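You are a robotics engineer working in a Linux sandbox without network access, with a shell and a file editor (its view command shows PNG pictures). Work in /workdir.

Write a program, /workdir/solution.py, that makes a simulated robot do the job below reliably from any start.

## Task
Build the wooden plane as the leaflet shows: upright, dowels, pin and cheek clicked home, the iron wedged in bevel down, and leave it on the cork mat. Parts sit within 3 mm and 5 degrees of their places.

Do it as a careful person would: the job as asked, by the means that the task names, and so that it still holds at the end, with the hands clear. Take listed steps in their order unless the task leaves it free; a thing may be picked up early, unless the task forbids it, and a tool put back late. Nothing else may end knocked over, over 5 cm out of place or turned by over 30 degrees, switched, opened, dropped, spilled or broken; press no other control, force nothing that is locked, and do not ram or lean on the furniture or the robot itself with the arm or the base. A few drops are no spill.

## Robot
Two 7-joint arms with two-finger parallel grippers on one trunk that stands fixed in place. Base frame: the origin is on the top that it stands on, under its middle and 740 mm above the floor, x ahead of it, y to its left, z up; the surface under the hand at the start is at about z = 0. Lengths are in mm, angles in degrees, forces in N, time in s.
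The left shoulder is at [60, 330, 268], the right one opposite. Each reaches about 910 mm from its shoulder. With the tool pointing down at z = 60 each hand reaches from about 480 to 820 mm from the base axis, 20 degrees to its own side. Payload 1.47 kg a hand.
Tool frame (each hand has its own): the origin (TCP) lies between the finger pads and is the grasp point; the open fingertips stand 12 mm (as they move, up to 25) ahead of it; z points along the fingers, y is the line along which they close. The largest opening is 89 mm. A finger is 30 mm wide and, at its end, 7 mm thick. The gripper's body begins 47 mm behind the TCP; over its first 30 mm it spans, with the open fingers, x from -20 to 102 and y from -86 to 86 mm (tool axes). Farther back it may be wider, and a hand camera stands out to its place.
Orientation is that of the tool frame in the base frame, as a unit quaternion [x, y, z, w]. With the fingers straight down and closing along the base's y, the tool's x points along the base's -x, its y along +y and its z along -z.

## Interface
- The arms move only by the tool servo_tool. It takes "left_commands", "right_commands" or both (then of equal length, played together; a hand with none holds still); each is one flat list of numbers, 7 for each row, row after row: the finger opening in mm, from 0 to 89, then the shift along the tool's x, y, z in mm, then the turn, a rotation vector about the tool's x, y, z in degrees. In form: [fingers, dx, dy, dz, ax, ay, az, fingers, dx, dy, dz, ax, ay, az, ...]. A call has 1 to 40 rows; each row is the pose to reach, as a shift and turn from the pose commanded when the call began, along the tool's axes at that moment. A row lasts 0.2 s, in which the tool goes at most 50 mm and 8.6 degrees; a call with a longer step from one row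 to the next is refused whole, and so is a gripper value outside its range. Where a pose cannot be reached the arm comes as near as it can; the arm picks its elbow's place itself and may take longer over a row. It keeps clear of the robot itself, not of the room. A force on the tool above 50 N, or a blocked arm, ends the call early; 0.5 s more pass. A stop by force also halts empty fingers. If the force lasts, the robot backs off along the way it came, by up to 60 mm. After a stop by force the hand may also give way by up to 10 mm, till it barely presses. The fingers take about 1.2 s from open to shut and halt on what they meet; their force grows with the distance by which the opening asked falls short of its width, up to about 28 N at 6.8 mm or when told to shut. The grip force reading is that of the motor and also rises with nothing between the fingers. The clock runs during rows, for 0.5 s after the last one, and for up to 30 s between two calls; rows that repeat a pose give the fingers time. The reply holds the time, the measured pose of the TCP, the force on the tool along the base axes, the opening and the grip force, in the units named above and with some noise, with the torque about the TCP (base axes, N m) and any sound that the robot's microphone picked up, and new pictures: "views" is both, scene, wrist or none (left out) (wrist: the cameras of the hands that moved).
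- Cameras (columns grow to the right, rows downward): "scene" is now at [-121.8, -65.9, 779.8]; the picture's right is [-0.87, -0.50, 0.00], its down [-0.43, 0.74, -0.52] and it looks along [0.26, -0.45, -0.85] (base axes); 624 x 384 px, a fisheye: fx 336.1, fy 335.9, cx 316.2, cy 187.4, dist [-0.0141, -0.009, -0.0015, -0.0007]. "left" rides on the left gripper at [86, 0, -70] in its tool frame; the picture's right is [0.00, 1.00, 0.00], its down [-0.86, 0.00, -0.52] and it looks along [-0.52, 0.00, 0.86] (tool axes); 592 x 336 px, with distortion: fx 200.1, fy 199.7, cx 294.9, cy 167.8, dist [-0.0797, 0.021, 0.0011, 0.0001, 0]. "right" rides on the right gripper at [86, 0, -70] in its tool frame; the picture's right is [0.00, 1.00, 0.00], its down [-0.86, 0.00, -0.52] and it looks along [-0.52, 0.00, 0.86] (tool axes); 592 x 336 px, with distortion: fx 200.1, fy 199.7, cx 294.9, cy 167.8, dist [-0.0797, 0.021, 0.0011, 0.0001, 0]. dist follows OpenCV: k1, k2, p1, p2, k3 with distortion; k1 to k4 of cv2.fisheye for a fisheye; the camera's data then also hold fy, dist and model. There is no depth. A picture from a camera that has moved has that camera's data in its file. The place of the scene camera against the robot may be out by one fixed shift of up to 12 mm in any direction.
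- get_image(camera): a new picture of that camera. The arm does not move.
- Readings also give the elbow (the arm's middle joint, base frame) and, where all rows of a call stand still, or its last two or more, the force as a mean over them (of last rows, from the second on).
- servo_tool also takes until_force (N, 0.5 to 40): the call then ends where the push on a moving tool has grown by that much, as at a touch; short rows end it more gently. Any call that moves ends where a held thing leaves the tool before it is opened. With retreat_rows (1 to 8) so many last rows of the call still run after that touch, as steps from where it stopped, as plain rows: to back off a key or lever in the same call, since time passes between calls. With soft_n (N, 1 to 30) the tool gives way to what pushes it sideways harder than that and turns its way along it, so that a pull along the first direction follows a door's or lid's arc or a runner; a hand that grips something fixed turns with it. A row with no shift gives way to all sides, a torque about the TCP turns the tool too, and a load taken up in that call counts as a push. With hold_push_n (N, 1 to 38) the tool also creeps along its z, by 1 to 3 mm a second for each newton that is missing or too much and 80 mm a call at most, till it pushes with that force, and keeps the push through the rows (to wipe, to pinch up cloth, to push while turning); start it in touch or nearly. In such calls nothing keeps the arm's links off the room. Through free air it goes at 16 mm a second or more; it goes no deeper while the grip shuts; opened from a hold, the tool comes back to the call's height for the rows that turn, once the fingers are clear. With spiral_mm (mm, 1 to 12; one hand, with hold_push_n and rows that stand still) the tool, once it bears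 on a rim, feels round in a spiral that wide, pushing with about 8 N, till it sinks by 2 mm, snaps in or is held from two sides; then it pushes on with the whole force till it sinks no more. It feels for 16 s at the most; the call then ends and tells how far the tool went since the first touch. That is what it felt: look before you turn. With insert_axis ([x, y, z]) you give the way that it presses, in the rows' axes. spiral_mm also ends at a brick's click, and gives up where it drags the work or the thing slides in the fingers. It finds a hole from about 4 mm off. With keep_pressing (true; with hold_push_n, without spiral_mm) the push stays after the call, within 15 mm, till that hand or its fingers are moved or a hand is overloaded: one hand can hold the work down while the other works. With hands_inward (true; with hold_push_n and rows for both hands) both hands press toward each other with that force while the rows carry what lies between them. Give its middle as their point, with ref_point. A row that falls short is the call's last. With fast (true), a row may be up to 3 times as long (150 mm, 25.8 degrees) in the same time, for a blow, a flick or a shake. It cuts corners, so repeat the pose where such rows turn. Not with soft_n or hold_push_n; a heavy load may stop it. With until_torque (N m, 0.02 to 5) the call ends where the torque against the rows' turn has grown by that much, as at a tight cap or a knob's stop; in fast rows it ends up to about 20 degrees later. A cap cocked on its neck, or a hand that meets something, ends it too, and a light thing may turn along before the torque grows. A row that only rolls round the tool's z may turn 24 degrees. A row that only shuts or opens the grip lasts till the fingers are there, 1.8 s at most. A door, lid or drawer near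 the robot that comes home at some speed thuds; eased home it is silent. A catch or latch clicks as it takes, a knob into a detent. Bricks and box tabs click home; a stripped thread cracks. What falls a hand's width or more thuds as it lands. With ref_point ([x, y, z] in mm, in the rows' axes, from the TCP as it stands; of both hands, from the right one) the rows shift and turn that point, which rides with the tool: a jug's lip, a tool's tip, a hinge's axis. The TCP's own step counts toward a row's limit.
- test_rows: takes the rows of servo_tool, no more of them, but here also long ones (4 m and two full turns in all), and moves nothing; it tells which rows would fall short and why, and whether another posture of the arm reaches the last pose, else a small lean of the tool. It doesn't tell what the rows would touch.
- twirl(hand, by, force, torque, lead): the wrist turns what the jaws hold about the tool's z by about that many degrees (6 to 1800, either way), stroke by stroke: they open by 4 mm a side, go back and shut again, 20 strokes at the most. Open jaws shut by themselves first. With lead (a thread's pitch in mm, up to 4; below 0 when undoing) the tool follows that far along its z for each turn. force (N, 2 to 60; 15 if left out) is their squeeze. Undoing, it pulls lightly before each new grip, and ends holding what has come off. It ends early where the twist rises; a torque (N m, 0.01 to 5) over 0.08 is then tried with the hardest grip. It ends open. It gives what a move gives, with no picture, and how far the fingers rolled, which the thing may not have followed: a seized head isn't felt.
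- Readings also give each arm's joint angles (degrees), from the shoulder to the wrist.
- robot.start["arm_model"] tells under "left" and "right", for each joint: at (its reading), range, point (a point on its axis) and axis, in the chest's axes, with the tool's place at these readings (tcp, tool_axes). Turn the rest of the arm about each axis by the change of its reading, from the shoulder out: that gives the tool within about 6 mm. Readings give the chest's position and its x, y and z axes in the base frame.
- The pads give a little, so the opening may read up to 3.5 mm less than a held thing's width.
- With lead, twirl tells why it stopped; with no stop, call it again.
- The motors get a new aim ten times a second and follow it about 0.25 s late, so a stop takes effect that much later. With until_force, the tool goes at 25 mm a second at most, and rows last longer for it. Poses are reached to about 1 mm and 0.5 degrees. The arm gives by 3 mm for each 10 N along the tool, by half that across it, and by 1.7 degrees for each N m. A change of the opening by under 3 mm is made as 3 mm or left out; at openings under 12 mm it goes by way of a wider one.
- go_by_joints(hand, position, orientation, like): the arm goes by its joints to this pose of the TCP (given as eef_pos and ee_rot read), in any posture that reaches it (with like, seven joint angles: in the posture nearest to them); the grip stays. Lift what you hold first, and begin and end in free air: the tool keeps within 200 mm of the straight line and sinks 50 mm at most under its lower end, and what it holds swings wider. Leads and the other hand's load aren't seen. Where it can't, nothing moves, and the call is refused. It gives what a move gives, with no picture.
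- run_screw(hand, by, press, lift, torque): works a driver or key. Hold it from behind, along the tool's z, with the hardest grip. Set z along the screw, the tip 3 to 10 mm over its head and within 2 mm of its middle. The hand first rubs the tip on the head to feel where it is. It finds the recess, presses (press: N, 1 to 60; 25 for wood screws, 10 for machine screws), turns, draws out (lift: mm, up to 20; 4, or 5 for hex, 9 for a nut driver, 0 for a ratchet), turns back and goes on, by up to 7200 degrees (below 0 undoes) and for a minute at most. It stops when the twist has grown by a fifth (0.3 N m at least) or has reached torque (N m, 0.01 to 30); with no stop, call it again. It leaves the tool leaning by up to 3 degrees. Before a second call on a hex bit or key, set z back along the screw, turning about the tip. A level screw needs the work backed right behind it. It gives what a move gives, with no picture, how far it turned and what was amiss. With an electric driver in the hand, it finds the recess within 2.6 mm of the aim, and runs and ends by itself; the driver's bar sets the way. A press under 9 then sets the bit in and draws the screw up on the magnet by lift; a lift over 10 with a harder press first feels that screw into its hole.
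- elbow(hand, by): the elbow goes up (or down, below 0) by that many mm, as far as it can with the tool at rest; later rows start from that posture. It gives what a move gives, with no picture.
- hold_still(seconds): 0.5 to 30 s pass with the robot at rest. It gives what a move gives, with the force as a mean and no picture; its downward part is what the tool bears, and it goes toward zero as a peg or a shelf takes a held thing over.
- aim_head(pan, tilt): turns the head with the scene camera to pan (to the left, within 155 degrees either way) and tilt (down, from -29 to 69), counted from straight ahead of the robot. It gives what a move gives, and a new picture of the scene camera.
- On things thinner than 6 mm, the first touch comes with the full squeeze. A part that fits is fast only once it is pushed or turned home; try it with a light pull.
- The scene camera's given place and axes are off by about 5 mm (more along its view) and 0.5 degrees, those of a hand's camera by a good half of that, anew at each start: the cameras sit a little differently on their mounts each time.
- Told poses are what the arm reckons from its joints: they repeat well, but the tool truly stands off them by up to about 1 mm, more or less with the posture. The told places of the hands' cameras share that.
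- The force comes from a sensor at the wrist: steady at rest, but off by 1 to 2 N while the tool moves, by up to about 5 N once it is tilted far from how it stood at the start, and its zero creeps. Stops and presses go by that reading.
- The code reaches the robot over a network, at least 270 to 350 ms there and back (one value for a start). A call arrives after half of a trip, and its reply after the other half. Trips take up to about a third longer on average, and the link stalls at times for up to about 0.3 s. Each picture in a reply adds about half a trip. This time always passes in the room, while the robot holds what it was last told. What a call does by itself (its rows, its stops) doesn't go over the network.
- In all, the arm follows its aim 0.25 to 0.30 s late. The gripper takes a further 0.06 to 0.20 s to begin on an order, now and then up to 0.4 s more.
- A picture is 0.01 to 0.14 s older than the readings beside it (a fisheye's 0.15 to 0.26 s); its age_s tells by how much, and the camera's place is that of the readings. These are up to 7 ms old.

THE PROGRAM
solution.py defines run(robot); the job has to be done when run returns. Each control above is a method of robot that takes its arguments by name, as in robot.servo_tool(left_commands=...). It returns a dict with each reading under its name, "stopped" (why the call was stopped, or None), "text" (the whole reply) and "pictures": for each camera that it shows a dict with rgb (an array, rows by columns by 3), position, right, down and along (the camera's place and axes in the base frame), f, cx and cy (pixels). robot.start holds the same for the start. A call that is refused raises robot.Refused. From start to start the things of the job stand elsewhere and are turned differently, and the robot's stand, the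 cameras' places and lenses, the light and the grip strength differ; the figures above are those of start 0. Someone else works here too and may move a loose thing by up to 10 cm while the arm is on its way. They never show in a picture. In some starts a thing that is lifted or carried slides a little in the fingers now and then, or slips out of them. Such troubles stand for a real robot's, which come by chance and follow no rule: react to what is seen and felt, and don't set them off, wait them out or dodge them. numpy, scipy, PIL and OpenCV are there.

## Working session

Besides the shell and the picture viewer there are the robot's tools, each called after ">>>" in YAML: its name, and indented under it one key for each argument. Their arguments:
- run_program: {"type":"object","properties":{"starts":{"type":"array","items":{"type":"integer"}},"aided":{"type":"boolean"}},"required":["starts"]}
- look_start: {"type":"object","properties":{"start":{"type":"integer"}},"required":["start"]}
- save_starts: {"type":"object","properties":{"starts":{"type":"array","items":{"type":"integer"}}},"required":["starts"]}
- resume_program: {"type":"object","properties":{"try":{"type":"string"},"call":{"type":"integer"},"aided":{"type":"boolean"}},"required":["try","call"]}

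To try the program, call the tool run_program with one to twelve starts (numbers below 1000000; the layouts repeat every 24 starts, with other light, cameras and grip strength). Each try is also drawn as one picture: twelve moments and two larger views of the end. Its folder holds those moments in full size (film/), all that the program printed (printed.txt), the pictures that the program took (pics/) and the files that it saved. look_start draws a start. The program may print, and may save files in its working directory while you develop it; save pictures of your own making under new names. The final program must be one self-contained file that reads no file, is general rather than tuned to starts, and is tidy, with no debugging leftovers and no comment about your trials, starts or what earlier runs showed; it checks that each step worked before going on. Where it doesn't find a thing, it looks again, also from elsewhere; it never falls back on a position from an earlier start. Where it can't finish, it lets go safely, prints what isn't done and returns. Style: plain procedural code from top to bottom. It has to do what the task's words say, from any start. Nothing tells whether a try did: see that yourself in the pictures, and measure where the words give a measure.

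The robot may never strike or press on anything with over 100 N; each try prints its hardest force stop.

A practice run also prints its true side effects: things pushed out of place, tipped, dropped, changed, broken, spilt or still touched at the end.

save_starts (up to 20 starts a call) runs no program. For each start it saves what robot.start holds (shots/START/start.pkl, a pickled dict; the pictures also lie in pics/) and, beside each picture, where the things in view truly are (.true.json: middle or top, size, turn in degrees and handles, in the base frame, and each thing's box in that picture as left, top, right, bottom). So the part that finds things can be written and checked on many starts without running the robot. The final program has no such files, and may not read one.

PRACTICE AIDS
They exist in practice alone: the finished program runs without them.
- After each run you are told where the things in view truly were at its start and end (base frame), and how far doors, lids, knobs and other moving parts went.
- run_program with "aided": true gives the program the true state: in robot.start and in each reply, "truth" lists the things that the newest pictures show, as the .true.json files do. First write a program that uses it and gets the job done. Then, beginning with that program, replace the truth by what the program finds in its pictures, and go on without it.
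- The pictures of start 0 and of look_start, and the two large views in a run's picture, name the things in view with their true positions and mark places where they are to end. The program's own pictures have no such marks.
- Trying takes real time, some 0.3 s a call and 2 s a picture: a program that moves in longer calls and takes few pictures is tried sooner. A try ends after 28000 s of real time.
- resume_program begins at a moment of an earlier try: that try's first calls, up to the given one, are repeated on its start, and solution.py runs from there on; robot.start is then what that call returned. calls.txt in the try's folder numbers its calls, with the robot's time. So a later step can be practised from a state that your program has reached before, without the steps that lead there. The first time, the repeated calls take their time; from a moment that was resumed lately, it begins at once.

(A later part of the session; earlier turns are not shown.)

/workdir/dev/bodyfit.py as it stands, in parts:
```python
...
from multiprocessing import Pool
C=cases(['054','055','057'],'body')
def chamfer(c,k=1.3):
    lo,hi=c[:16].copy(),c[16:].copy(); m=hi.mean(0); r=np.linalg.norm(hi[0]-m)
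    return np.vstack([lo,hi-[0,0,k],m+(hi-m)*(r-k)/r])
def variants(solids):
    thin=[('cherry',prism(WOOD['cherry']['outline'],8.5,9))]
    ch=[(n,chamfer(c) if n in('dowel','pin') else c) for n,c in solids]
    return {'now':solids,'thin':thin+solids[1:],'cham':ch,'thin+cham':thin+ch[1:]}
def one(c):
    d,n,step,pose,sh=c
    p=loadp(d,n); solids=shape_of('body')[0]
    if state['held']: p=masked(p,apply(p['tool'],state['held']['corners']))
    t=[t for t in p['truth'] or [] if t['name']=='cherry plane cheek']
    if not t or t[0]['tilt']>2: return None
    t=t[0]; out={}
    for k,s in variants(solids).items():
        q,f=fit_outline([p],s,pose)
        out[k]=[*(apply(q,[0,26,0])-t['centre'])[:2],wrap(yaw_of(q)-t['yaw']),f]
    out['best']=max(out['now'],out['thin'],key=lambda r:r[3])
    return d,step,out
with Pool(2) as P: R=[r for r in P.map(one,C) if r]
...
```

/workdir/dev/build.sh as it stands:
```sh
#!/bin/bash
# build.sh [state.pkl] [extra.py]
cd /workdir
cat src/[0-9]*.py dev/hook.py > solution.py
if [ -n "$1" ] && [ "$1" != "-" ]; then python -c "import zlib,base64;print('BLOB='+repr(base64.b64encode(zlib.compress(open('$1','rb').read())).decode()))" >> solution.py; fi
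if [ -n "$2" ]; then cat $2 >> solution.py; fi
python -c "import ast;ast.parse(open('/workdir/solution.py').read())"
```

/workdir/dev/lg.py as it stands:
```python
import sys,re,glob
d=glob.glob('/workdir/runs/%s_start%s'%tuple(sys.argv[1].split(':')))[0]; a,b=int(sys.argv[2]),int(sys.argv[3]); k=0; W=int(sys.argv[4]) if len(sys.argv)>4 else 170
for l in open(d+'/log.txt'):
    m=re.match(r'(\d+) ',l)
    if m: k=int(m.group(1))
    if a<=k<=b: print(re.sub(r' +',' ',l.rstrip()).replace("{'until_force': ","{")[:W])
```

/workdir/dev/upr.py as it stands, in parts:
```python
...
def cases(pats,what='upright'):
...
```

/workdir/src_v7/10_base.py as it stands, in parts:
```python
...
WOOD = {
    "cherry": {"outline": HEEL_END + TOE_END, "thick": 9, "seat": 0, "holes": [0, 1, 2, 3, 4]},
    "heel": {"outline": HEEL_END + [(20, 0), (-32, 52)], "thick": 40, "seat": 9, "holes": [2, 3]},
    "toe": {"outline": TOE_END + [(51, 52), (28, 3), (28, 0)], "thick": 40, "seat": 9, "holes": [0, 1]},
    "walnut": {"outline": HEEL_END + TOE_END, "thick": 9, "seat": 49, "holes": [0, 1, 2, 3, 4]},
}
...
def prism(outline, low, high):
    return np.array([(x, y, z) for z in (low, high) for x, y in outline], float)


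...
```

View /tmp/m.png

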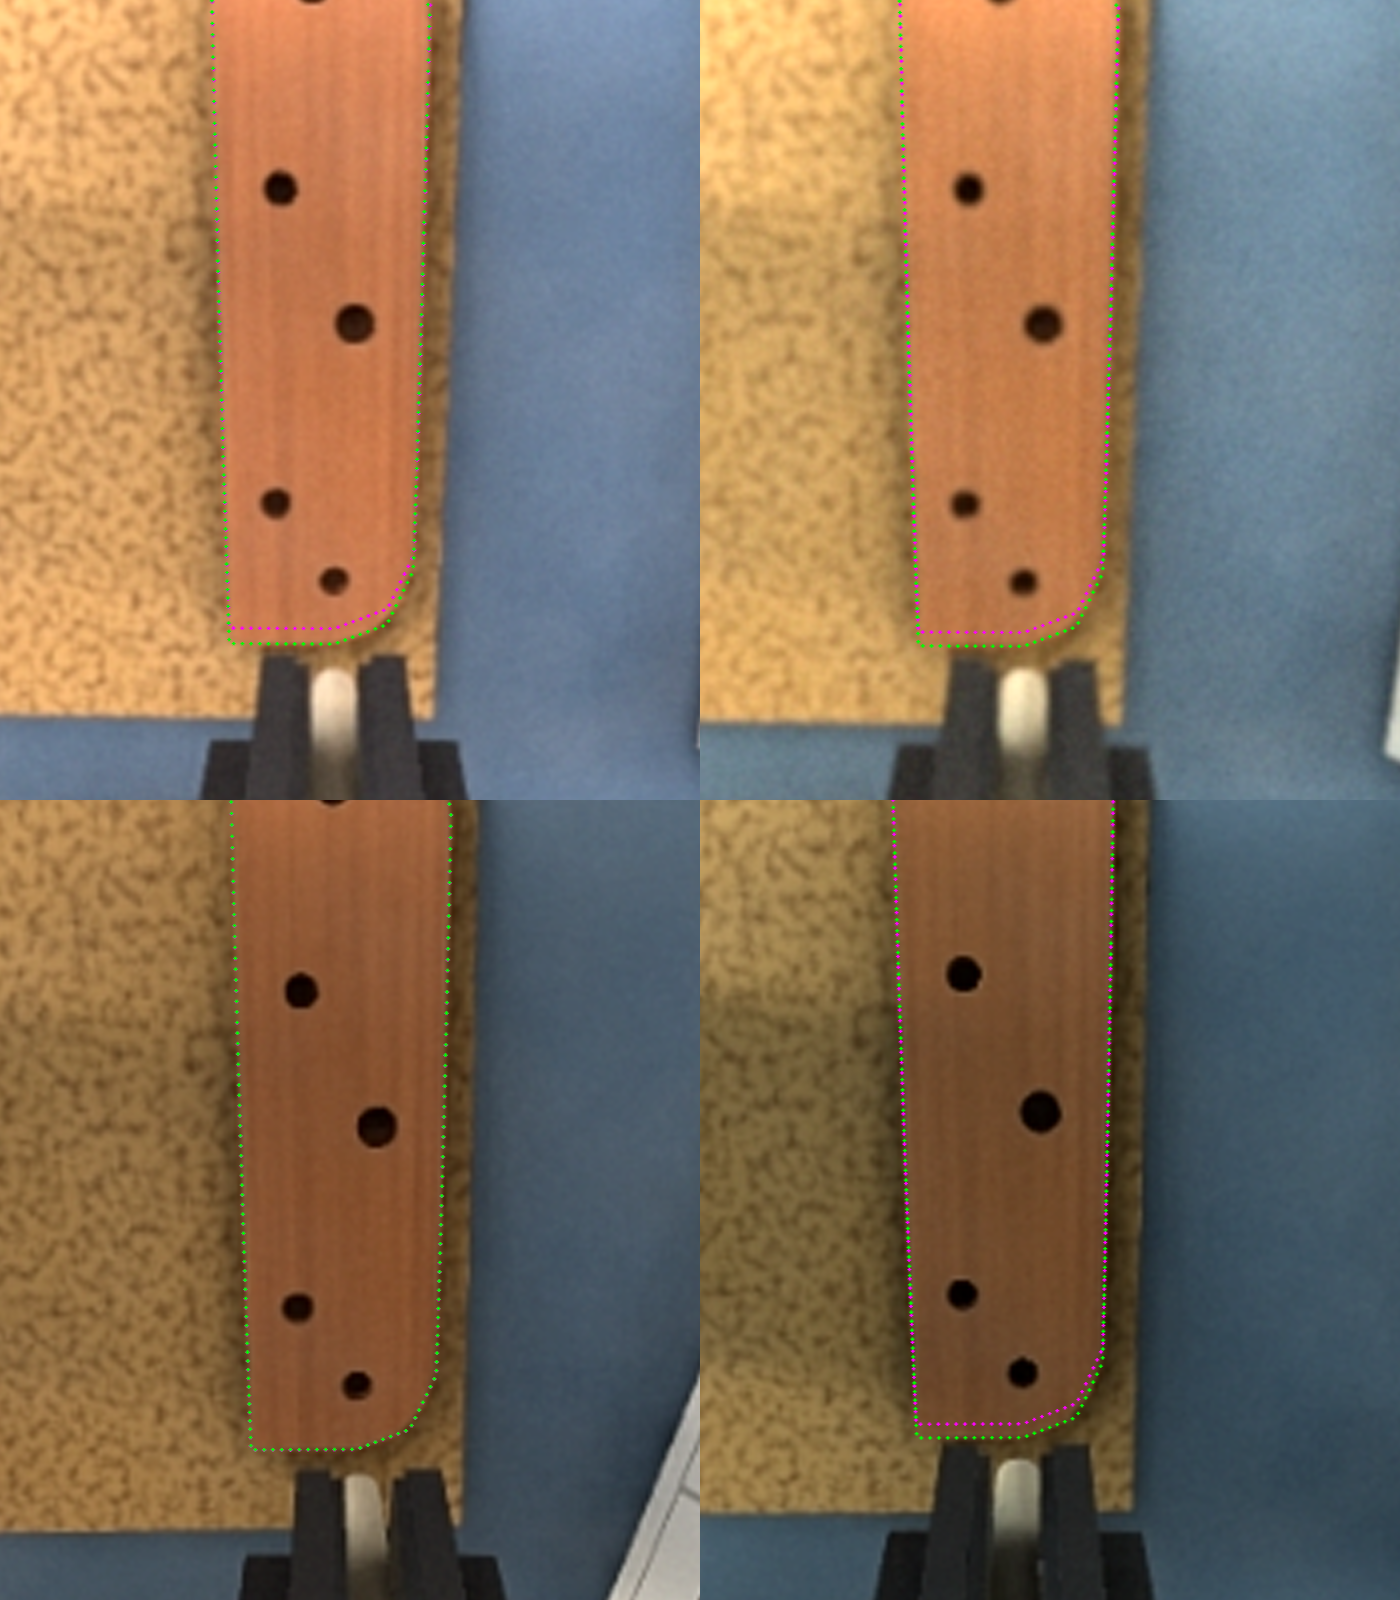

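```bash
cd /workdir; python - <<'E'
t=open('dev/bodyfit.py').read()
a=t.index("def variants"); b=t.index("def one")
t=t[:a]+'''def variants(solids):
    out={}
    for lo in (0,4.5,8.5):
        for k in ('plain','short0.7','short1.3','cham0.7','cham1.0'):
            f=(lambda c:c) if k=='plain' else (lambda c:np.c_[c[:,:2],np.minimum(c[:,2],58-float(k[5:]))]) if k[0]=='s' else (lambda c:chamfer(c,float(k[4:])))
            out['%s %s'%(lo,k)]=[('cherry',prism(WOOD['cherry']['outline'],lo,9))]+[(n,f(c) if n in('dowel','pin') else c) for n,c in solids[1:]]
    return out
'''+t[b:]
t=t.replace("C=cases(['054','055','057'],'body')","C=[c for c in cases(['054','055','057'],'body') if c[2] in (7,8)]").replace("    out['best']=max(out['now'],out['thin'],key=lambda r:r[3])\n","")
open('dev/bodyfit.py','w').write(t)
E
export OMP_NUM_THREADS=1 OPENBLAS_NUM_THREADS=1; time python dev/bodyfit.py
```

```text
step 7
   0 plain    42 mean [-0.11  0.38 -0.1   0.78] sd [0.61 0.7  0.4 ] max [1.58 1.8  0.7 ]
   0 short0.7 42 mean [-0.12 -0.11 -0.09  0.78] sd [0.61 0.67 0.4 ] max [1.59 1.66 0.69]
   0 short1.3 42 mean [-0.13 -0.5  -0.09  0.78] sd [0.61 0.76 0.39] max [1.59 2.09 0.68]
   0 cham0.7  42 mean [-0.12 -0.1  -0.09  0.79] sd [0.61 0.67 0.4 ] max [1.58 1.66 0.68]
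   0 cham1.0  42 mean [-0.12 -0.29 -0.09  0.79] sd [0.61 0.68 0.39] max [1.59 1.83 0.68]
   4.5 plain  42 mean [-0.11  0.72 -0.1   0.78] sd [0.61 0.72 0.4 ] max [1.58 2.18 0.7 ]
   4.5 short0.7 42 mean [-0.11  0.24 -0.09  0.78] sd [0.62 0.89 0.4 ] max [1.59 2.15 0.69]
   4.5 short1.3 42 mean [-0.12 -0.04 -0.09  0.77] sd [0.62 1.03 0.4 ] max [1.6  2.11 0.69]
   4.5 cham0.7 42 mean [-0.11  0.2  -0.09  0.78] sd [0.62 0.85 0.4 ] max [1.59 2.04 0.68]
   4.5 cham1.0 42 mean [-0.12 -0.01 -0.09  0.78] sd [0.62 0.92 0.4 ] max [1.59 2.03 0.69]
   8.5 plain  42 mean [-0.1   0.91 -0.1   0.69] sd [0.62 1.07 0.4 ] max [1.58 3.75 0.71]
   8.5 short0.7 42 mean [-0.11  0.35 -0.1   0.69] sd [0.62 1.12 0.4 ] max [1.59 3.82 0.71]
   8.5 short1.3 42 mean [-0.12 -0.08 -0.09  0.69] sd [0.62 1.04 0.4 ] max [1.6 3.3 0.7]
   8.5 cham0.7 42 mean [-0.11  0.18 -0.09  0.7 ] sd [0.62 0.86 0.4 ] max [1.59 3.09 0.7 ]
   8.5 cham1.0 42 mean [-0.12 -0.07 -0.09  0.7 ] sd [0.62 0.87 0.4 ] max [1.59 2.32 0.7 ]
step 8
   0 plain    40 mean [-0.    0.55 -0.16  0.7 ] sd [0.69 1.06 0.42] max [1.51 3.52 1.03]
   0 short0.7 40 mean [-0.    0.57 -0.16  0.72] sd [0.68 0.89 0.42] max [1.49 3.47 1.03]
   0 short1.3 40 mean [ 0.    0.73 -0.16  0.73] sd [0.68 0.84 0.42] max [1.49 3.43 1.02]
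   0 cham0.7  40 mean [-0.    0.52 -0.16  0.72] sd [0.68 0.93 0.42] max [1.49 3.46 1.03]
   0 cham1.0  40 mean [-0.    0.57 -0.16  0.72] sd [0.68 0.85 0.42] max [1.49 3.47 1.03]
   4.5 plain  40 mean [-0.    0.2  -0.15  0.72] sd [0.68 0.76 0.43] max [1.5  1.97 1.02]
   4.5 short0.7 40 mean [-0.    0.32 -0.15  0.73] sd [0.68 0.72 0.43] max [1.48 1.96 1.02]
   4.5 short1.3 40 mean [-0.    0.44 -0.15  0.73] sd [0.68 0.71 0.43] max [1.48 1.96 1.02]
   4.5 cham0.7 40 mean [-0.    0.3  -0.15  0.73] sd [0.68 0.72 0.42] max [1.48 1.95 1.02]
   4.5 cham1.0 40 mean [-0.    0.36 -0.15  0.73] sd [0.68 0.71 0.43] max [1.48 1.91 1.03]
   8.5 plain  40 mean [-0.   -0.18 -0.14  0.67] sd [0.68 0.7  0.43] max [1.48 1.72 1.01]
   8.5 short0.7 40 mean [-0.   -0.02 -0.14  0.68] sd [0.68 0.68 0.43] max [1.48 1.52 1.  ]
   8.5 short1.3 40 mean [-0.    0.13 -0.14  0.69] sd [0.68 0.69 0.43] max [1.47 1.41 0.99]
   8.5 cham0.7 40 mean [-0.   -0.02 -0.14  0.68] sd [0.68 0.69 0.43] max [1.48 1.52 1.  ]
   8.5 cham1.0 40 mean [-0.    0.05 -0.13  0.69] sd [0.68 0.68 0.43] max [1.47 1.44 0.99]
real	1m9.466s
user	2m9.848s
sys	0m0.746s
```

```bash
cd /workdir; python - <<'E'
import glob
f=glob.glob('src/50_find*')[0]
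t=open(f).read()
old='''    shapes = [solids] + ([[(name, prism(outline, top - 0.5, top))]] if name == "block" else [])
'''
new='''    shapes = [solids]
    # Edges in shade lose their tint, so that only the top face shows.
    if name == "block":
        shapes.append([(name, prism(outline, top - 0.5, top))])
    if name == "body" and "heel" in dict(solids):
        shapes = [[("cherry", prism(outline, 8.5, 9))] + solids[1:]]
'''
assert old in t
open(f,'w').write(t.replace(old,new))
E
python dev/lg.py 057:156 231 298 200 | cut -c1-220
```

```text
233 travel<hover_over<search t461 [155.8, -80.0, 144.7] F [-0.2, -0.3, 0.3] w 88.8 q 94 -13 -17 143 -11 74 -12
234 travel<hover_over<search t462 [155.0, -81.1, 145.8] F [-0.2, -0.2, 0.7] w 88.8 q 94 -13 -17 143 -12 74 -12
 look 37 search<locate
 costs [ 37.14 33.26 60.55 109.13 33.83 7.28 109.38 25.57]
238 test right hand would fall short: row 1 (row 1: the arm would meet the robot's body; short by 144.0 mm and 74.0 degrees; another posture of the arm reaches the last pose)
239 travel<hover_over<search t471 [10.7, -131.9, 143.6] F [0.0, -0.3, 0.6] w 88.8 q 140 -56 -41 164 -27 73 -121
 look 38 search<locate
 found toe [ -3. -81.04 0. ] -109.95 ERR [-0.55 0.28] 0.0
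 costs [31.78 47.58 76.44 inf 48.14 9.22 inf 44.28]
243 test right hand would fall short: row 1 (row 1: the arm would meet the robot's body; short by 301.0 mm and 18.0 degrees; another posture of the arm reaches the last pose)
244 travel<hover_over<search t475 [2.1, -144.5, 143.5] F [-0.4, -0.1, -0.3] w 88.8 q 140 -58 -39 166 -26 74 -121
 look 39 search<locate
 found toe [ -2.96 -81.11 0. ] -110.18 ERR [-0.77 0.2 ] -0.2
 costs [0.]
247 test right hand would fall short: row 1 (row 1: the arm would meet the robot's body; short by 308.0 mm and 17.0 degrees; another posture of the arm reaches the last pose)
248 travel<hover_over<search t485 [267.6, -315.0, 181.6] F [-0.6, -0.3, 0.3] w 88.8 q 17 -67 -6 172 -13 69 52
249 travel<hover_over<search t488 [262.0, -389.8, 157.4] F [-0.4, -0.4, 0.2] w 88.8 q -5 -57 -1 171 -11 64 88
 look 40 search<locate
 spot body [ 234.65 -331.08 4. ] -89.84 share 0.68
 hole misses None
 found body [ 234.65 -331.08 4. ] -89.84 ERR [-0.35 -0. ] 0.2
 costs [31.82 47.4 76.16 inf 47.97 9.58 inf 44.66]
252 test right hand would fall short: row 1 (row 1: the arm would meet the robot's body; short by 308.0 mm and 16.0 degrees; no clear posture reaches the last pose from here; it does with the tool tur
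253 test right hand would fall short: row 1 (row 1: joint 2, 4 at its end (1 is at the shoulder); short by 280.0 mm and 120.0 degrees; another posture of the arm reaches the last pose)
254 test right hand would fall short: row 1 (row 1: the arm would meet the robot's body; short by 16.0 mm and 29.0 degrees; another posture of the arm reaches the last pose)
255 travel<hover_over<search t498 [-1.3, -151.7, 143.5] F [0.1, -0.1, 0.0] w 88.8 q 94 -79 27 179 22 71 26
256 test right hand would fall short: row 1 (row 1: joint 2, 4 at its end (1 is at the shoulder); short by 40.0 mm and 0.0 degrees; another posture of the arm reaches the last pose)
257 take_posture<travel<hover_over t501 [-1.2, -152.1, 143.7] F [-0.3, -0.4, 0.6] w 88.8 q 149 -83 -32 177 -42 83 79
258 take_posture<travel<hover_over t502 [-1.0, -151.8, 143.7] F [-0.6, 0.1, 0.5] w 88.8 q 149 -83 -32 177 -42 83 79
259 test right hand would fall short: row 1 (row 1: joint 2, 4 at its end (1 is at the shoulder); short by 34.0 mm and 0.0 degrees; another posture of the arm reaches the last pose)
260 test right hand would fall short: row 1 (row 1: joint 4, 7 at its end (1 is at the shoulder); short by 52.0 mm and 95.0 degrees; another posture of the arm reaches the last pose)
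261 test right hand would fall short: row 1 (row 1: joint 2, 4 at its end (1 is at the shoulder); short by 318.0 mm and 138.0 degrees; another posture of the arm reaches the last pose)
262 travel<hover_over<search t510 [-1.1, -151.5, 144.5] F [-0.6, 0.0, 0.1] w 88.8 q 154 -85 -36 176 -46 87 -97
263 test right hand would fall short: row 1 (row 1: joint 2, 4 at its end (1 is at the shoulder); short by 34.0 mm and 0.0 degrees; another posture of the arm reaches the last pose)
264 take_posture<travel<hover_over t511 [-0.9, -151.5, 144.6] F [-0.6, -0.2, 0.4] w 88.8 q 151 -83 -34 176 -43 84 -99
265 take_posture<travel<hover_over t512 [-1.1, -151.9, 143.5] F [-0.3, 0.1, 0.3] w 88.8 q 150 -84 -33 177 -44 84 -99
266 test right hand would fall short: row 1 (row 1: joint 2, 4 at its end (1 is at the shoulder); short by 41.0 mm and 0.0 degrees; another posture of the arm reaches the last pose)
267 travel<survey<search t519 [103.4, -84.8, 239.4] F [-0.5, -0.4, 0.2] w 88.8 q 97 -60 -13 160 -14 69 13
 look 41 survey<search
269 travel<survey<search t522 [236.3, -154.6, 239.2] F [-0.8, 0.1, 0.4] w 88.8 q 75 -62 -22 159 -24 72 22
 look 42 survey<search
271 travel<survey<search t527 [269.2, -331.2, 239.0] F [-0.2, -0.2, 0.0] w 88.8 q 43 -80 -27 161 -32 88 35
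 look 43 survey<search
273 travel<survey<search t531 [235.7, -508.0, 237.9] F [-0.2, -0.4, -0.1] w 88.8 q 17 -80 -38 155 -46 92 46
274 travel<survey<search t532 [237.4, -506.6, 240.1] F [-0.6, -0.5, 0.2] w 88.8 q 17 -80 -38 155 -45 92 47
 look 44 survey<search
276 travel<survey<search t537 [82.3, -578.5, 239.9] F [-0.2, -0.5, 0.5] w 88.8 q -9 -90 -40 154 -52 104 55
 look 45 survey<search
 costs [ 34.4 35.97 64.05 116.41 36.56 7.95 116.55 22.23]
278 test right hand would fall short: row 1 (row 1: the arm would meet the robot's body; short by 380.0 mm and 21.0 degrees; another posture of the arm reaches the last pose)
280 travel<hover_over<search t547 [116.6, -147.9, 161.2] F [0.0, 0.0, 0.4] w 88.8 q 123 -84 -51 164 -41 92 -80
281 travel<hover_over<search t550 [10.2, -133.5, 144.4] F [-0.3, -0.6, 0.2] w 88.8 q 158 -74 -55 162 -43 87 -104
 look 46 search<locate
 found toe [ -3.03 -80.98 0. ] -110.06 ERR [-0.69 0.33] -0.1
 costs [32.14 47.39 76.54 inf 47.96 9.55 inf 44.34]
285 test right hand would fall short: row 1 (row 1: the arm would meet the robot's body; short by 305.0 mm and 19.0 degrees; another posture of the arm reaches the last pose)
286 travel<hover_over<search t554 [0.7, -145.1, 144.6] F [-0.4, -0.3, 0.0] w 88.8 q 159 -76 -53 164 -42 88 -103
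 look 47 search<locate
 found toe [ -2.93 -80.92 0. ] -110.03 ERR [-0.57 0.39] -0.0
289 move<grasp<lower_wood t557 [1.1, -145.4, 99.7] F [-0.2, -0.5, 0.5] w 68.0 q 158 -73 -63 168 -50 81 -104
290 feel<grasp<lower_wood {8} t562 [1.5, -144.7, 44.8] F [-0.6, -0.6, 0.2] w 68.0 q 159 -66 -77 170 -63 71 -103
291 set_fingers<grasp<lower_wood t564 [1.4, -144.6, 44.9] F [-0.5, -0.1, 0.4] w 52.0 q 159 -66 -77 170 -63 71 -103
292 move<lower_wood<fit_wood t566 [1.5, -145.0, 126.0] F [-0.3, -0.6, -0.5] w 52.0 q 158 -75 -57 166 -45 85 -104
293 travel<lower_wood<fit_wood t575 [285.6, -313.8, 183.3] F [-0.1, -0.1, -0.4] w 52.0 q 42 -67 -27 167 -35 75 71
294 travel<lower_wood<fit_wood t578 [260.4, -389.1, 124.9] F [-0.4, -0.2, -0.5] w 52.0 q 18 -58 -29 173 -38 67 109
 look 48 lower_wood<fit_wood
 WATCH toe block [261.0, -391.0, 95.0] rel [ 0.6 -1.9 -29.9] yaw -90 tilt 8 z [70.0, 119.0]
297 feel<feed<lower_wood {5} t581 [261.7, -389.4, 114.9] F [-0.6, 0.1, 0.9] w 52.0 q 19 -57 -31 174 -40 65 110 TOUCH
==== SETBACK the part has slid in the fingers
 look 49 run<<module>
 ALL cherry plane cheek [262.0, -331.0, 9.0] yaw -90 tilt 0 z [4.0, 13.0] | heel block [261.0, -293.0, 33.0] yaw -91 tilt 0 z [13.0, 53.0] | toe block [262.0, -391.0, 85.0] yaw -90 tilt 7 z [60.0, 109
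== dump set08_0 after call 298
```

```bash
cd /workdir; dev/build.sh; df -h . | tail -1
```

```text
/dev/vda        252G   17G   65G  21% /
```

>>> run_program:
  starts: [168,169,170,171,172,173,174,175,176,177,178,179]
  aided: true

```text
start 168: the program ran to its end; ended at 830 s after 415 calls; force stops 0; side effects: none; picture: runs/058_start168/film.png
truly, at the start (base frame, mm): cork mat top [165.0, -330.0, 4.0], turned -90.0 degrees; cherry plane cheek middle [193.0, -329.0, 9.0], turned -100.0 degrees; heel block middle [172.0, -112.0, 20.0], turned -115.0 degrees; toe block middle [80.0, -119.0, 20.0], turned -89.0 degrees; thick plane iron middle [243.0, -558.0, 18.0], turned -104.0 degrees; plane wedge middle [175.0, -542.0, 21.0], turned -104.0 degrees; plane dowel middle [280.0, -76.0, 36.0], turned -89.0 degrees; plane dowel middle [281.0, -144.0, 36.0], turned -89.0 degrees; plane dowel middle [281.0, -178.0, 36.0], turned -89.0 degrees; brass cross pin middle [280.0, -110.0, 36.0], turned -89.0 degrees; walnut plane cheek middle [22.0, -527.0, 5.0], turned -72.0 degrees; wooden plane leaflet middle [440.0, -332.0, 133.0], turned -97.0 degrees; dowel block middle [280.0, -110.0, 12.0], turned -89.0 degrees; ribbed rest middle [209.0, -550.0, 8.0], turned -104.0 degrees; raised panel middle [225.0, 108.0, 9.0], turned -90.0 degrees
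truly, at the end (base frame, mm): cork mat top [165.0, -330.0, 4.0], turned -90.0 degrees; cherry plane cheek middle [278.0, -333.0, 30.0], turned -90.0 degrees; heel block middle [253.0, -295.0, 30.0], turned -90.0 degrees; toe block middle [254.0, -394.0, 30.0], turned -90.0 degrees; thick plane iron middle [254.0, -313.0, 46.0], turned -90.0 degrees; plane wedge middle [254.0, -321.0, 49.0], turned -90.0 degrees; brass cross pin middle [252.0, -340.0, 39.0], turned -90.0 degrees; walnut plane cheek middle [229.0, -333.0, 30.0], turned -90.0 degrees; wooden plane leaflet middle [440.0, -332.0, 133.0], turned -97.0 degrees; dowel block middle [283.0, -110.0, 12.0], turned -89.0 degrees; ribbed rest middle [209.0, -550.0, 8.0], turned -104.0 degrees; panelled door leaflet middle [479.0, 420.0, 133.0], turned -90.0 degrees; raised panel middle [225.0, 200.0, 9.0], turned -90.0 degrees; raised panel middle [225.0, 108.0, 9.0], turned -90.0 degrees

start 169: the program ran to its end; ended at 762 s after 375 calls; force stops 0; side effects: none; picture: runs/058_start169/film.png
truly, at the start (base frame, mm): cork mat top [165.0, -330.0, 4.0], turned -90.0 degrees; cherry plane cheek middle [222.0, -339.0, 9.0], turned -90.0 degrees; heel block middle [200.0, -125.0, 20.0], turned -85.0 degrees; toe block middle [5.0, -156.0, 20.0], turned -73.0 degrees; thick plane iron middle [313.0, -581.0, 18.0], turned -104.0 degrees; plane wedge middle [245.0, -564.0, 21.0], turned -104.0 degrees; plane dowel middle [276.0, -65.0, 36.0], turned -86.0 degrees; plane dowel middle [281.0, -133.0, 36.0], turned -86.0 degrees; plane dowel middle [283.0, -167.0, 36.0], turned -86.0 degrees; brass cross pin middle [278.0, -99.0, 36.0], turned -86.0 degrees; walnut plane cheek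 middle [113.0, -615.0, 5.0], turned -87.0 degrees; wooden plane leaflet middle [455.0, -259.0, 133.0], turned -100.0 degrees; dowel block middle [278.0, -99.0, 12.0], turned -86.0 degrees; raised panel middle [225.0, 108.0, 9.0], turned -90.0 degrees; ribbed rest middle [279.0, -573.0, 8.0], turned -104.0 degrees; raised panel middle [225.0, 200.0, 9.0], turned -90.0 degrees
truly, at the end (base frame, mm): cork mat top [165.0, -330.0, 4.0], turned -90.0 degrees; cherry plane cheek middle [277.0, -334.0, 30.0], turned -91.0 degrees; heel block middle [253.0, -296.0, 30.0], turned -91.0 degrees; toe block middle [252.0, -395.0, 30.0], turned -91.0 degrees; thick plane iron middle [254.0, -314.0, 47.0], turned -91.0 degrees; plane wedge middle [254.0, -321.0, 50.0], turned -91.0 degrees; brass cross pin middle [251.0, -341.0, 39.0], turned -91.0 degrees; walnut plane cheek middle [228.0, -334.0, 30.0], turned -91.0 degrees; wooden plane leaflet middle [455.0, -259.0, 133.0], turned -100.0 degrees; dowel block middle [279.0, -99.0, 12.0], turned -86.0 degrees; ribbed rest middle [279.0, -573.0, 8.0], turned -104.0 degrees; panelled door leaflet middle [479.0, 420.0, 133.0], turned -90.0 degrees; raised panel middle [225.0, 200.0, 9.0], turned -90.0 degrees; raised panel middle [225.0, 108.0, 9.0], turned -90.0 degrees

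start 170: the program ran to its end; ended at 759 s after 368 calls; force stops 0; side effects: none; picture: runs/058_start170/film.png
truly, at the start (base frame, mm): cork mat top [165.0, -330.0, 4.0], turned -90.0 degrees; cherry plane cheek middle [210.0, -329.0, 9.0], turned -94.0 degrees; heel block middle [191.0, -115.0, 20.0], turned -82.0 degrees; toe block middle [53.0, -147.0, 20.0], turned -92.0 degrees; thick plane iron middle [255.0, -586.0, 18.0], turned -90.0 degrees; plane wedge middle [185.0, -586.0, 21.0], turned -90.0 degrees; plane dowel middle [288.0, -26.0, 36.0], turned -97.0 degrees; plane dowel middle [284.0, -59.0, 36.0], turned -97.0 degrees; plane dowel middle [275.0, -127.0, 36.0], turned -97.0 degrees; plane dowel middle [270.0, -160.0, 36.0], turned -97.0 degrees; brass cross pin middle [279.0, -93.0, 36.0], turned -97.0 degrees; walnut plane cheek middle [73.0, -600.0, 5.0], turned -80.0 degrees; dowel block middle [279.0, -93.0, 12.0], turned -97.0 degrees; ribbed rest middle [220.0, -586.0, 8.0], turned -90.0 degrees; wooden plane leaflet middle [508.0, -321.0, 133.0], turned -94.0 degrees; raised panel middle [225.0, 108.0, 9.0], turned -90.0 degrees
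truly, at the end (base frame, mm): cork mat top [165.0, -330.0, 4.0], turned -90.0 degrees; cherry plane cheek middle [277.0, -338.0, 30.0], turned -90.0 degrees; heel block middle [252.0, -300.0, 30.0], turned -90.0 degrees; toe block middle [253.0, -399.0, 30.0], turned -90.0 degrees; thick plane iron middle [252.0, -318.0, 46.0], turned -90.0 degrees; plane wedge middle [253.0, -324.0, 51.0], turned -89.0 degrees; brass cross pin middle [251.0, -345.0, 39.0], turned -90.0 degrees; walnut plane cheek middle [228.0, -338.0, 30.0], turned -90.0 degrees; wooden plane leaflet middle [508.0, -321.0, 133.0], turned -94.0 degrees; dowel block middle [281.0, -93.0, 12.0], turned -96.0 degrees; ribbed rest middle [220.0, -586.0, 8.0], turned -90.0 degrees; panelled door leaflet middle [479.0, 420.0, 133.0], turned -90.0 degrees; raised panel middle [225.0, 200.0, 9.0], turned -90.0 degrees; raised panel middle [225.0, 108.0, 9.0], turned -90.0 degrees

start 171: the program ran to its end; ended at 863 s after 435 calls; force stops 0; side effects: none; picture: runs/058_start171/film.png
truly, at the start (base frame, mm): cork mat top [165.0, -330.0, 4.0], turned -90.0 degrees; cherry plane cheek middle [184.0, -338.0, 9.0], turned -82.0 degrees; heel block middle [149.0, -89.0, 20.0], turned -97.0 degrees; toe block middle [37.0, -136.0, 20.0], turned -85.0 degrees; thick plane iron middle [263.0, -568.0, 18.0], turned -116.0 degrees; plane wedge middle [200.0, -537.0, 21.0], turned -116.0 degrees; plane dowel middle [330.0, -11.0, 36.0], turned -104.0 degrees; plane dowel middle [322.0, -44.0, 36.0], turned -104.0 degrees; plane dowel middle [305.0, -110.0, 36.0], turned -104.0 degrees; plane dowel middle [297.0, -143.0, 36.0], turned -104.0 degrees; brass cross pin middle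 [313.0, -77.0, 36.0], turned -104.0 degrees; walnut plane cheek middle [62.0, -617.0, 5.0], turned -71.0 degrees; ribbed rest middle [232.0, -552.0, 8.0], turned -116.0 degrees; dowel block middle [313.0, -77.0, 12.0], turned -104.0 degrees; raised panel middle [225.0, 108.0, 9.0], turned -90.0 degrees; wooden plane leaflet middle [499.0, -374.0, 133.0], turned -94.0 degrees
truly, at the end (base frame, mm): cork mat top [165.0, -330.0, 4.0], turned -90.0 degrees; cherry plane cheek middle [277.0, -335.0, 30.0], turned -89.0 degrees; heel block middle [252.0, -297.0, 30.0], turned -90.0 degrees; toe block middle [253.0, -396.0, 30.0], turned -90.0 degrees; thick plane iron middle [253.0, -315.0, 47.0], turned -90.0 degrees; plane wedge middle [252.0, -322.0, 50.0], turned -89.0 degrees; brass cross pin middle [251.0, -342.0, 39.0], turned -89.0 degrees; walnut plane cheek middle [228.0, -335.0, 30.0], turned -89.0 degrees; wooden plane leaflet middle [499.0, -374.0, 133.0], turned -94.0 degrees; ribbed rest middle [232.0, -552.0, 8.0], turned -116.0 degrees; dowel block middle [317.0, -78.0, 12.0], turned -102.0 degrees; panelled door leaflet middle [479.0, 420.0, 133.0], turned -90.0 degrees; raised panel middle [225.0, 200.0, 9.0], turned -90.0 degrees; raised panel middle [225.0, 108.0, 9.0], turned -90.0 degrees

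start 172: the program ran to its end; ended at 738 s after 370 calls; force stops 0; side effects: none; picture: runs/058_start172/film.png
truly, at the start (base frame, mm): cork mat top [165.0, -330.0, 4.0], turned -90.0 degrees; cherry plane cheek middle [223.0, -336.0, 9.0], turned -91.0 degrees; heel block middle [142.0, -94.0, 20.0], turned -83.0 degrees; toe block middle [56.0, -136.0, 20.0], turned -64.0 degrees; thick plane iron middle [246.0, -566.0, 18.0], turned -72.0 degrees; plane wedge middle [180.0, -588.0, 21.0], turned -72.0 degrees; plane dowel middle [289.0, -50.0, 36.0], turned -67.0 degrees; plane dowel middle [302.0, -81.0, 36.0], turned -67.0 degrees; plane dowel middle [329.0, -144.0, 36.0], turned -67.0 degrees; plane dowel middle [342.0, -175.0, 36.0], turned -67.0 degrees; brass cross pin middle [316.0, -112.0, 36.0], turned -67.0 degrees; walnut plane cheek middle [0.0, -573.0, 5.0], turned -94.0 degrees; dowel block middle [316.0, -112.0, 12.0], turned -67.0 degrees; ribbed rest middle [213.0, -577.0, 8.0], turned -72.0 degrees; raised panel middle [225.0, 108.0, 9.0], turned -90.0 degrees; raised panel middle [225.0, 200.0, 9.0], turned -90.0 degrees
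truly, at the end (base frame, mm): cork mat top [165.0, -330.0, 4.0], turned -90.0 degrees; cherry plane cheek middle [278.0, -338.0, 30.0], turned -92.0 degrees; heel block middle [255.0, -299.0, 30.0], turned -92.0 degrees; toe block middle [252.0, -398.0, 30.0], turned -92.0 degrees; thick plane iron middle [255.0, -317.0, 47.0], turned -92.0 degrees; plane wedge middle [254.0, -324.0, 50.0], turned -92.0 degrees; plane dowel middle [255.0, -265.0, 28.0], turned -92.0 degrees; plane dowel middle [253.0, -311.0, 20.0], turned -92.0 degrees; plane dowel middle [250.0, -391.0, 18.0], turned -92.0 degrees; plane dowel middle [250.0, -413.0, 34.0], turned -92.0 degrees; brass cross pin middle [252.0, -344.0, 39.0], turned -92.0 degrees; walnut plane cheek middle [229.0, -336.0, 30.0], turned -92.0 degrees; wooden plane leaflet middle [454.0, -451.0, 133.0], turned -77.0 degrees; dowel block middle [315.0, -113.0, 12.0], turned -67.0 degrees; ribbed rest middle [213.0, -577.0, 8.0], turned -72.0 degrees; panelled door leaflet middle [479.0, 420.0, 133.0], turned -90.0 degrees

start 173: the program ran to its end; ended at 715 s after 357 calls; force stops 0; side effects: none; picture: runs/058_start173/film.png
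truly, at the start (base frame, mm): cork mat top [165.0, -330.0, 4.0], turned -90.0 degrees; cherry plane cheek middle [186.0, -332.0, 9.0], turned -89.0 degrees; heel block middle [151.0, -114.0, 20.0], turned -91.0 degrees; toe block middle [45.0, -136.0, 20.0], turned -76.0 degrees; thick plane iron middle [239.0, -528.0, 18.0], turned -76.0 degrees; plane wedge middle [171.0, -545.0, 21.0], turned -76.0 degrees; plane dowel middle [220.0, 19.0, 36.0], turned -83.0 degrees; plane dowel middle [232.0, -82.0, 36.0], turned -83.0 degrees; plane dowel middle [236.0, -116.0, 36.0], turned -83.0 degrees; brass cross pin middle [228.0, -48.0, 36.0], turned -83.0 degrees; walnut plane cheek middle [35.0, -552.0, 5.0], turned -66.0 degrees; dowel block middle [228.0, -48.0, 12.0], turned -83.0 degrees; raised panel middle [225.0, 108.0, 9.0], turned -90.0 degrees; wooden plane leaflet middle [468.0, -403.0, 133.0], turned -102.0 degrees; ribbed rest middle [205.0, -537.0, 8.0], turned -76.0 degrees; raised panel middle [225.0, 200.0, 9.0], turned -90.0 degrees
truly, at the end (base frame, mm): cork mat top [165.0, -330.0, 4.0], turned -90.0 degrees; cherry plane cheek middle [275.0, -337.0, 30.0], turned -90.0 degrees; heel block middle [250.0, -299.0, 30.0], turned -90.0 degrees; toe block middle [251.0, -398.0, 30.0], turned -90.0 degrees; thick plane iron middle [250.0, -317.0, 47.0], turned -90.0 degrees; plane wedge middle [250.0, -324.0, 50.0], turned -90.0 degrees; brass cross pin middle [249.0, -344.0, 39.0], turned -90.0 degrees; walnut plane cheek middle [226.0, -337.0, 30.0], turned -90.0 degrees; wooden plane leaflet middle [468.0, -403.0, 133.0], turned -102.0 degrees; ribbed rest middle [205.0, -537.0, 8.0], turned -76.0 degrees; dowel block middle [230.0, -49.0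, 12.0], turned -82.0 degrees; panelled door leaflet middle [479.0, 420.0, 133.0], turned -90.0 degrees; raised panel middle [225.0, 200.0, 9.0], turned -90.0 degrees; raised panel middle [225.0, 108.0, 9.0], turned -90.0 degrees

start 174: the program ran to its end; ended at 779 s after 391 calls; force stops 0; side effects: none; picture: runs/058_start174/film.png
truly, at the start (base frame, mm): cork mat top [165.0, -330.0, 4.0], turned -90.0 degrees; cherry plane cheek middle [208.0, -334.0, 9.0], turned -92.0 degrees; heel block middle [161.0, -96.0, 20.0], turned -88.0 degrees; toe block middle [14.0, -115.0, 20.0], turned -85.0 degrees; thick plane iron middle [263.0, -583.0, 18.0], turned -99.0 degrees; plane wedge middle [194.0, -572.0, 21.0], turned -99.0 degrees; plane dowel middle [231.0, -36.0, 36.0], turned -77.0 degrees; plane dowel middle [239.0, -69.0, 36.0], turned -77.0 degrees; plane dowel middle [254.0, -135.0, 36.0], turned -77.0 degrees; plane dowel middle [261.0, -168.0, 36.0], turned -77.0 degrees; brass cross pin middle [246.0, -102.0, 36.0], turned -77.0 degrees; walnut plane cheek middle [33.0, -604.0, 5.0], turned -91.0 degrees; dowel block middle [246.0, -102.0, 12.0], turned -77.0 degrees; ribbed rest middle [229.0, -578.0, 8.0], turned -99.0 degrees; wooden plane leaflet middle [438.0, -376.0, 133.0], turned -96.0 degrees; raised panel middle [225.0, 108.0, 9.0], turned -90.0 degrees
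truly, at the end (base frame, mm): cork mat top [165.0, -330.0, 4.0], turned -90.0 degrees; cherry plane cheek middle [278.0, -337.0, 30.0], turned -92.0 degrees; heel block middle [255.0, -299.0, 30.0], turned -92.0 degrees; toe block middle [252.0, -398.0, 30.0], turned -92.0 degrees; thick plane iron middle [255.0, -317.0, 47.0], turned -92.0 degrees; plane wedge middle [255.0, -323.0, 51.0], turned -92.0 degrees; brass cross pin middle [252.0, -344.0, 39.0], turned -92.0 degrees; walnut plane cheek middle [229.0, -336.0, 30.0], turned -92.0 degrees; wooden plane leaflet middle [438.0, -376.0, 133.0], turned -96.0 degrees; dowel block middle [247.0, -102.0, 12.0], turned -77.0 degrees; ribbed rest middle [229.0, -578.0, 8.0], turned -99.0 degrees; panelled door leaflet middle [479.0, 420.0, 133.0], turned -90.0 degrees; raised panel middle [225.0, 200.0, 9.0], turned -90.0 degrees; raised panel middle [225.0, 108.0, 9.0], turned -90.0 degrees

start 175: the program ran to its end; ended at 812 s after 403 calls; force stops 0; side effects: none; picture: runs/058_start175/film.png
truly, at the start (base frame, mm): cork mat top [165.0, -330.0, 4.0], turned -90.0 degrees; cherry plane cheek middle [224.0, -335.0, 9.0], turned -79.0 degrees; heel block middle [175.0, -120.0, 20.0], turned -105.0 degrees; toe block middle [63.0, -88.0, 20.0], turned -94.0 degrees; thick plane iron middle [277.0, -597.0, 18.0], turned -109.0 degrees; plane wedge middle [211.0, -575.0, 21.0], turned -109.0 degrees; plane dowel middle [271.0, -43.0, 36.0], turned -92.0 degrees; plane dowel middle [270.0, -77.0, 36.0], turned -92.0 degrees; plane dowel middle [268.0, -145.0, 36.0], turned -92.0 degrees; plane dowel middle [267.0, -179.0, 36.0], turned -92.0 degrees; brass cross pin middle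 [269.0, -111.0, 36.0], turned -92.0 degrees; walnut plane cheek middle [54.0, -595.0, 5.0], turned -99.0 degrees; ribbed rest middle [244.0, -586.0, 8.0], turned -109.0 degrees; wooden plane leaflet middle [451.0, -280.0, 133.0], turned -83.0 degrees; dowel block middle [269.0, -111.0, 12.0], turned -92.0 degrees; raised panel middle [225.0, 108.0, 9.0], turned -90.0 degrees
truly, at the end (base frame, mm): cork mat top [165.0, -330.0, 4.0], turned -90.0 degrees; cherry plane cheek middle [277.0, -337.0, 30.0], turned -90.0 degrees; heel block middle [253.0, -299.0, 30.0], turned -90.0 degrees; toe block middle [253.0, -398.0, 30.0], turned -90.0 degrees; thick plane iron middle [253.0, -316.0, 47.0], turned -90.0 degrees; plane wedge middle [253.0, -324.0, 50.0], turned -90.0 degrees; brass cross pin middle [251.0, -344.0, 39.0], turned -90.0 degrees; walnut plane cheek middle [228.0, -337.0, 30.0], turned -90.0 degrees; wooden plane leaflet middle [451.0, -280.0, 133.0], turned -83.0 degrees; dowel block middle [272.0, -112.0, 12.0], turned -90.0 degrees; ribbed rest middle [244.0, -586.0, 8.0], turned -109.0 degrees; panelled door leaflet middle [479.0, 420.0, 133.0], turned -90.0 degrees; raised panel middle [225.0, 200.0, 9.0], turned -90.0 degrees; raised panel middle [225.0, 108.0, 9.0], turned -90.0 degrees

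start 176: the program ran to its end; ended at 1013 s after 476 calls; force stops 0; side effects: none; picture: runs/058_start176/film.png
truly, at the start (base frame, mm): cork mat top [165.0, -330.0, 4.0], turned -90.0 degrees; cherry plane cheek middle [193.0, -333.0, 9.0], turned -82.0 degrees; heel block middle [184.0, -85.0, 20.0], turned -95.0 degrees; toe block middle [108.0, -130.0, 20.0], turned -85.0 degrees; thick plane iron middle [286.0, -522.0, 18.0], turned -90.0 degrees; plane wedge middle [216.0, -522.0, 21.0], turned -90.0 degrees; plane dowel middle [283.0, -51.0, 36.0], turned -97.0 degrees; plane dowel middle [279.0, -85.0, 36.0], turned -97.0 degrees; plane dowel middle [271.0, -152.0, 36.0], turned -97.0 degrees; plane dowel middle [267.0, -186.0, 36.0], turned -97.0 degrees; brass cross pin middle [275.0, -118.0, 36.0], turned -97.0 degrees; walnut plane cheek middle [98.0, -580.0, 5.0], turned -83.0 degrees; wooden plane leaflet middle [496.0, -277.0, 133.0], turned -86.0 degrees; ribbed rest middle [251.0, -522.0, 8.0], turned -90.0 degrees; dowel block middle [275.0, -118.0, 12.0], turned -97.0 degrees; raised panel middle [225.0, 108.0, 9.0], turned -90.0 degrees
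truly, at the end (base frame, mm): cork mat top [165.0, -330.0, 4.0], turned -90.0 degrees; cherry plane cheek middle [276.0, -336.0, 30.0], turned -90.0 degrees; heel block middle [251.0, -298.0, 30.0], turned -90.0 degrees; toe block middle [251.0, -398.0, 30.0], turned -90.0 degrees; thick plane iron middle [250.0, -316.0, 47.0], turned -90.0 degrees; plane wedge middle [250.0, -323.0, 50.0], turned -89.0 degrees; brass cross pin middle [249.0, -343.0, 39.0], turned -90.0 degrees; walnut plane cheek middle [226.0, -337.0, 30.0], turned -90.0 degrees; wooden plane leaflet middle [496.0, -277.0, 133.0], turned -86.0 degrees; ribbed rest middle [251.0, -522.0, 8.0], turned -90.0 degrees; dowel block middle [274.0, -118.0, 12.0], turned -95.0 degrees; panelled door leaflet middle [479.0, 420.0, 133.0], turned -90.0 degrees; raised panel middle [225.0, 200.0, 9.0], turned -90.0 degrees; raised panel middle [225.0, 108.0, 9.0], turned -90.0 degrees

start 177: the program ran to its end; ended at 845 s after 406 calls; force stops 0; side effects: none; picture: runs/058_start177/film.png
truly, at the start (base frame, mm): cork mat top [165.0, -330.0, 4.0], turned -90.0 degrees; cherry plane cheek middle [168.0, -338.0, 9.0], turned -98.0 degrees; heel block middle [171.0, -124.0, 20.0], turned -88.0 degrees; toe block middle [45.0, -143.0, 20.0], turned -98.0 degrees; plane dowel middle [303.0, -40.0, 36.0], turned -105.0 degrees; plane dowel middle [294.0, -73.0, 36.0], turned -105.0 degrees; plane dowel middle [277.0, -139.0, 36.0], turned -105.0 degrees; plane dowel middle [268.0, -172.0, 36.0], turned -105.0 degrees; brass cross pin middle [285.0, -106.0, 36.0], turned -105.0 degrees; walnut plane cheek middle [24.0, -581.0, 5.0], turned -75.0 degrees; wooden plane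 leaflet middle [464.0, -370.0, 133.0], turned -96.0 degrees; dowel block middle [285.0, -106.0, 12.0], turned -105.0 degrees; raised panel middle [225.0, 108.0, 9.0], turned -90.0 degrees; ribbed rest middle [199.0, -550.0, 8.0], turned -94.0 degrees; raised panel middle [225.0, 200.0, 9.0], turned -90.0 degrees
truly, at the end (base frame, mm): cork mat top [165.0, -330.0, 4.0], turned -90.0 degrees; cherry plane cheek middle [276.0, -338.0, 30.0], turned -89.0 degrees; heel block middle [251.0, -300.0, 30.0], turned -89.0 degrees; toe block middle [253.0, -399.0, 30.0], turned -89.0 degrees; thick plane iron middle [251.0, -318.0, 47.0], turned -89.0 degrees; plane wedge middle [251.0, -325.0, 50.0], turned -89.0 degrees; brass cross pin middle [251.0, -345.0, 39.0], turned -89.0 degrees; walnut plane cheek middle [227.0, -339.0, 30.0], turned -89.0 degrees; wooden plane leaflet middle [464.0, -370.0, 133.0], turned -96.0 degrees; dowel block middle [285.0, -106.0, 12.0], turned -105.0 degrees; ribbed rest middle [199.0, -550.0, 8.0], turned -94.0 degrees; panelled door leaflet middle [479.0, 420.0, 133.0], turned -90.0 degrees; raised panel middle [225.0, 200.0, 9.0], turned -90.0 degrees; raised panel middle [225.0, 108.0, 9.0], turned -90.0 degrees

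start 178: the program ran to its end; ended at 770 s after 406 calls; force stops 0; side effects: none; picture: runs/058_start178/film.png
truly, at the start (base frame, mm): cork mat top [165.0, -330.0, 4.0], turned -90.0 degrees; cherry plane cheek middle [182.0, -325.0, 9.0], turned -104.0 degrees; heel block middle [180.0, -80.0, 20.0], turned -77.0 degrees; toe block middle [28.0, -119.0, 20.0], turned -86.0 degrees; thick plane iron middle [331.0, -570.0, 18.0], turned -104.0 degrees; plane wedge middle [263.0, -554.0, 21.0], turned -104.0 degrees; plane dowel middle [282.0, -40.0, 36.0], turned -88.0 degrees; plane dowel middle [283.0, -74.0, 36.0], turned -88.0 degrees; plane dowel middle [286.0, -142.0, 36.0], turned -88.0 degrees; plane dowel middle [287.0, -176.0, 36.0], turned -88.0 degrees; brass cross pin middle [285.0, -108.0, 36.0], turned -88.0 degrees; walnut plane cheek middle [8.0, -569.0, 5.0], turned -78.0 degrees; wooden plane leaflet middle [465.0, -246.0, 133.0], turned -98.0 degrees; dowel block middle [285.0, -108.0, 12.0], turned -88.0 degrees; raised panel middle [225.0, 108.0, 9.0], turned -90.0 degrees; ribbed rest middle [297.0, -562.0, 8.0], turned -104.0 degrees
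truly, at the end (base frame, mm): cork mat top [165.0, -330.0, 4.0], turned -90.0 degrees; cherry plane cheek middle [277.0, -335.0, 30.0], turned -90.0 degrees; heel block middle [253.0, -297.0, 30.0], turned -90.0 degrees; toe block middle [252.0, -396.0, 30.0], turned -90.0 degrees; thick plane iron middle [253.0, -314.0, 47.0], turned -90.0 degrees; plane wedge middle [253.0, -321.0, 50.0], turned -90.0 degrees; plane dowel middle [251.0, -263.0, 28.0], turned -90.0 degrees; plane dowel middle [251.0, -309.0, 20.0], turned -90.0 degrees; plane dowel middle [251.0, -389.0, 18.0], turned -90.0 degrees; plane dowel middle [251.0, -411.0, 34.0], turned -90.0 degrees; brass cross pin middle [251.0, -341.0, 39.0], turned -90.0 degrees; walnut plane cheek middle [228.0, -335.0, 30.0], turned -90.0 degrees; wooden plane leaflet middle [465.0, -246.0, 133.0], turned -98.0 degrees; dowel block middle [281.0, -108.0, 12.0], turned -88.0 degrees; ribbed rest middle [296.0, -562.0, 8.0], turned -104.0 degrees; panelled door leaflet middle [479.0, 420.0, 133.0], turned -90.0 degrees

start 179: the program ran to its end; ended at 710 s after 353 calls; force stops 0; side effects: none; picture: runs/058_start179/film.png
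truly, at the start (base frame, mm): cork mat top [165.0, -330.0, 4.0], turned -90.0 degrees; cherry plane cheek middle [186.0, -331.0, 9.0], turned -88.0 degrees; heel block middle [166.0, -93.0, 20.0], turned -108.0 degrees; toe block middle [74.0, -80.0, 20.0], turned -77.0 degrees; thick plane iron middle [261.0, -550.0, 18.0], turned -87.0 degrees; plane wedge middle [191.0, -554.0, 21.0], turned -87.0 degrees; plane dowel middle [305.0, -45.0, 36.0], turned -94.0 degrees; plane dowel middle [303.0, -79.0, 36.0], turned -94.0 degrees; plane dowel middle [298.0, -147.0, 36.0], turned -94.0 degrees; plane dowel middle [296.0, -181.0, 36.0], turned -94.0 degrees; brass cross pin middle [301.0, -113.0, 36.0], turned -94.0 degrees; walnut plane cheek middle [57.0, -589.0, 5.0], turned -71.0 degrees; ribbed rest middle [226.0, -552.0, 8.0], turned -87.0 degrees; dowel block middle [301.0, -113.0, 12.0], turned -94.0 degrees; wooden plane leaflet middle [475.0, -302.0, 133.0], turned -98.0 degrees; raised panel middle [225.0, 108.0, 9.0], turned -90.0 degrees
truly, at the end (base frame, mm): cork mat top [165.0, -330.0, 4.0], turned -90.0 degrees; cherry plane cheek middle [277.0, -331.0, 31.0], turned -90.0 degrees; heel block middle [252.0, -293.0, 30.0], turned -90.0 degrees; toe block middle [253.0, -393.0, 30.0], turned -89.0 degrees; thick plane iron middle [252.0, -312.0, 46.0], turned -90.0 degrees; plane wedge middle [251.0, -317.0, 51.0], turned -90.0 degrees; brass cross pin middle [251.0, -338.0, 39.0], turned -89.0 degrees; walnut plane cheek middle [227.0, -331.0, 31.0], turned -90.0 degrees; wooden plane leaflet middle [475.0, -302.0, 133.0], turned -98.0 degrees; dowel block middle [300.0, -113.0, 12.0], turned -94.0 degrees; ribbed rest middle [226.0,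 -552.0, 8.0], turned -87.0 degrees; panelled door leaflet middle [479.0, 420.0, 133.0], turned -90.0 degrees; raised panel middle [225.0, 200.0, 9.0], turned -90.0 degrees; raised panel middle [225.0, 108.0, 9.0], turned -90.0 degrees
```

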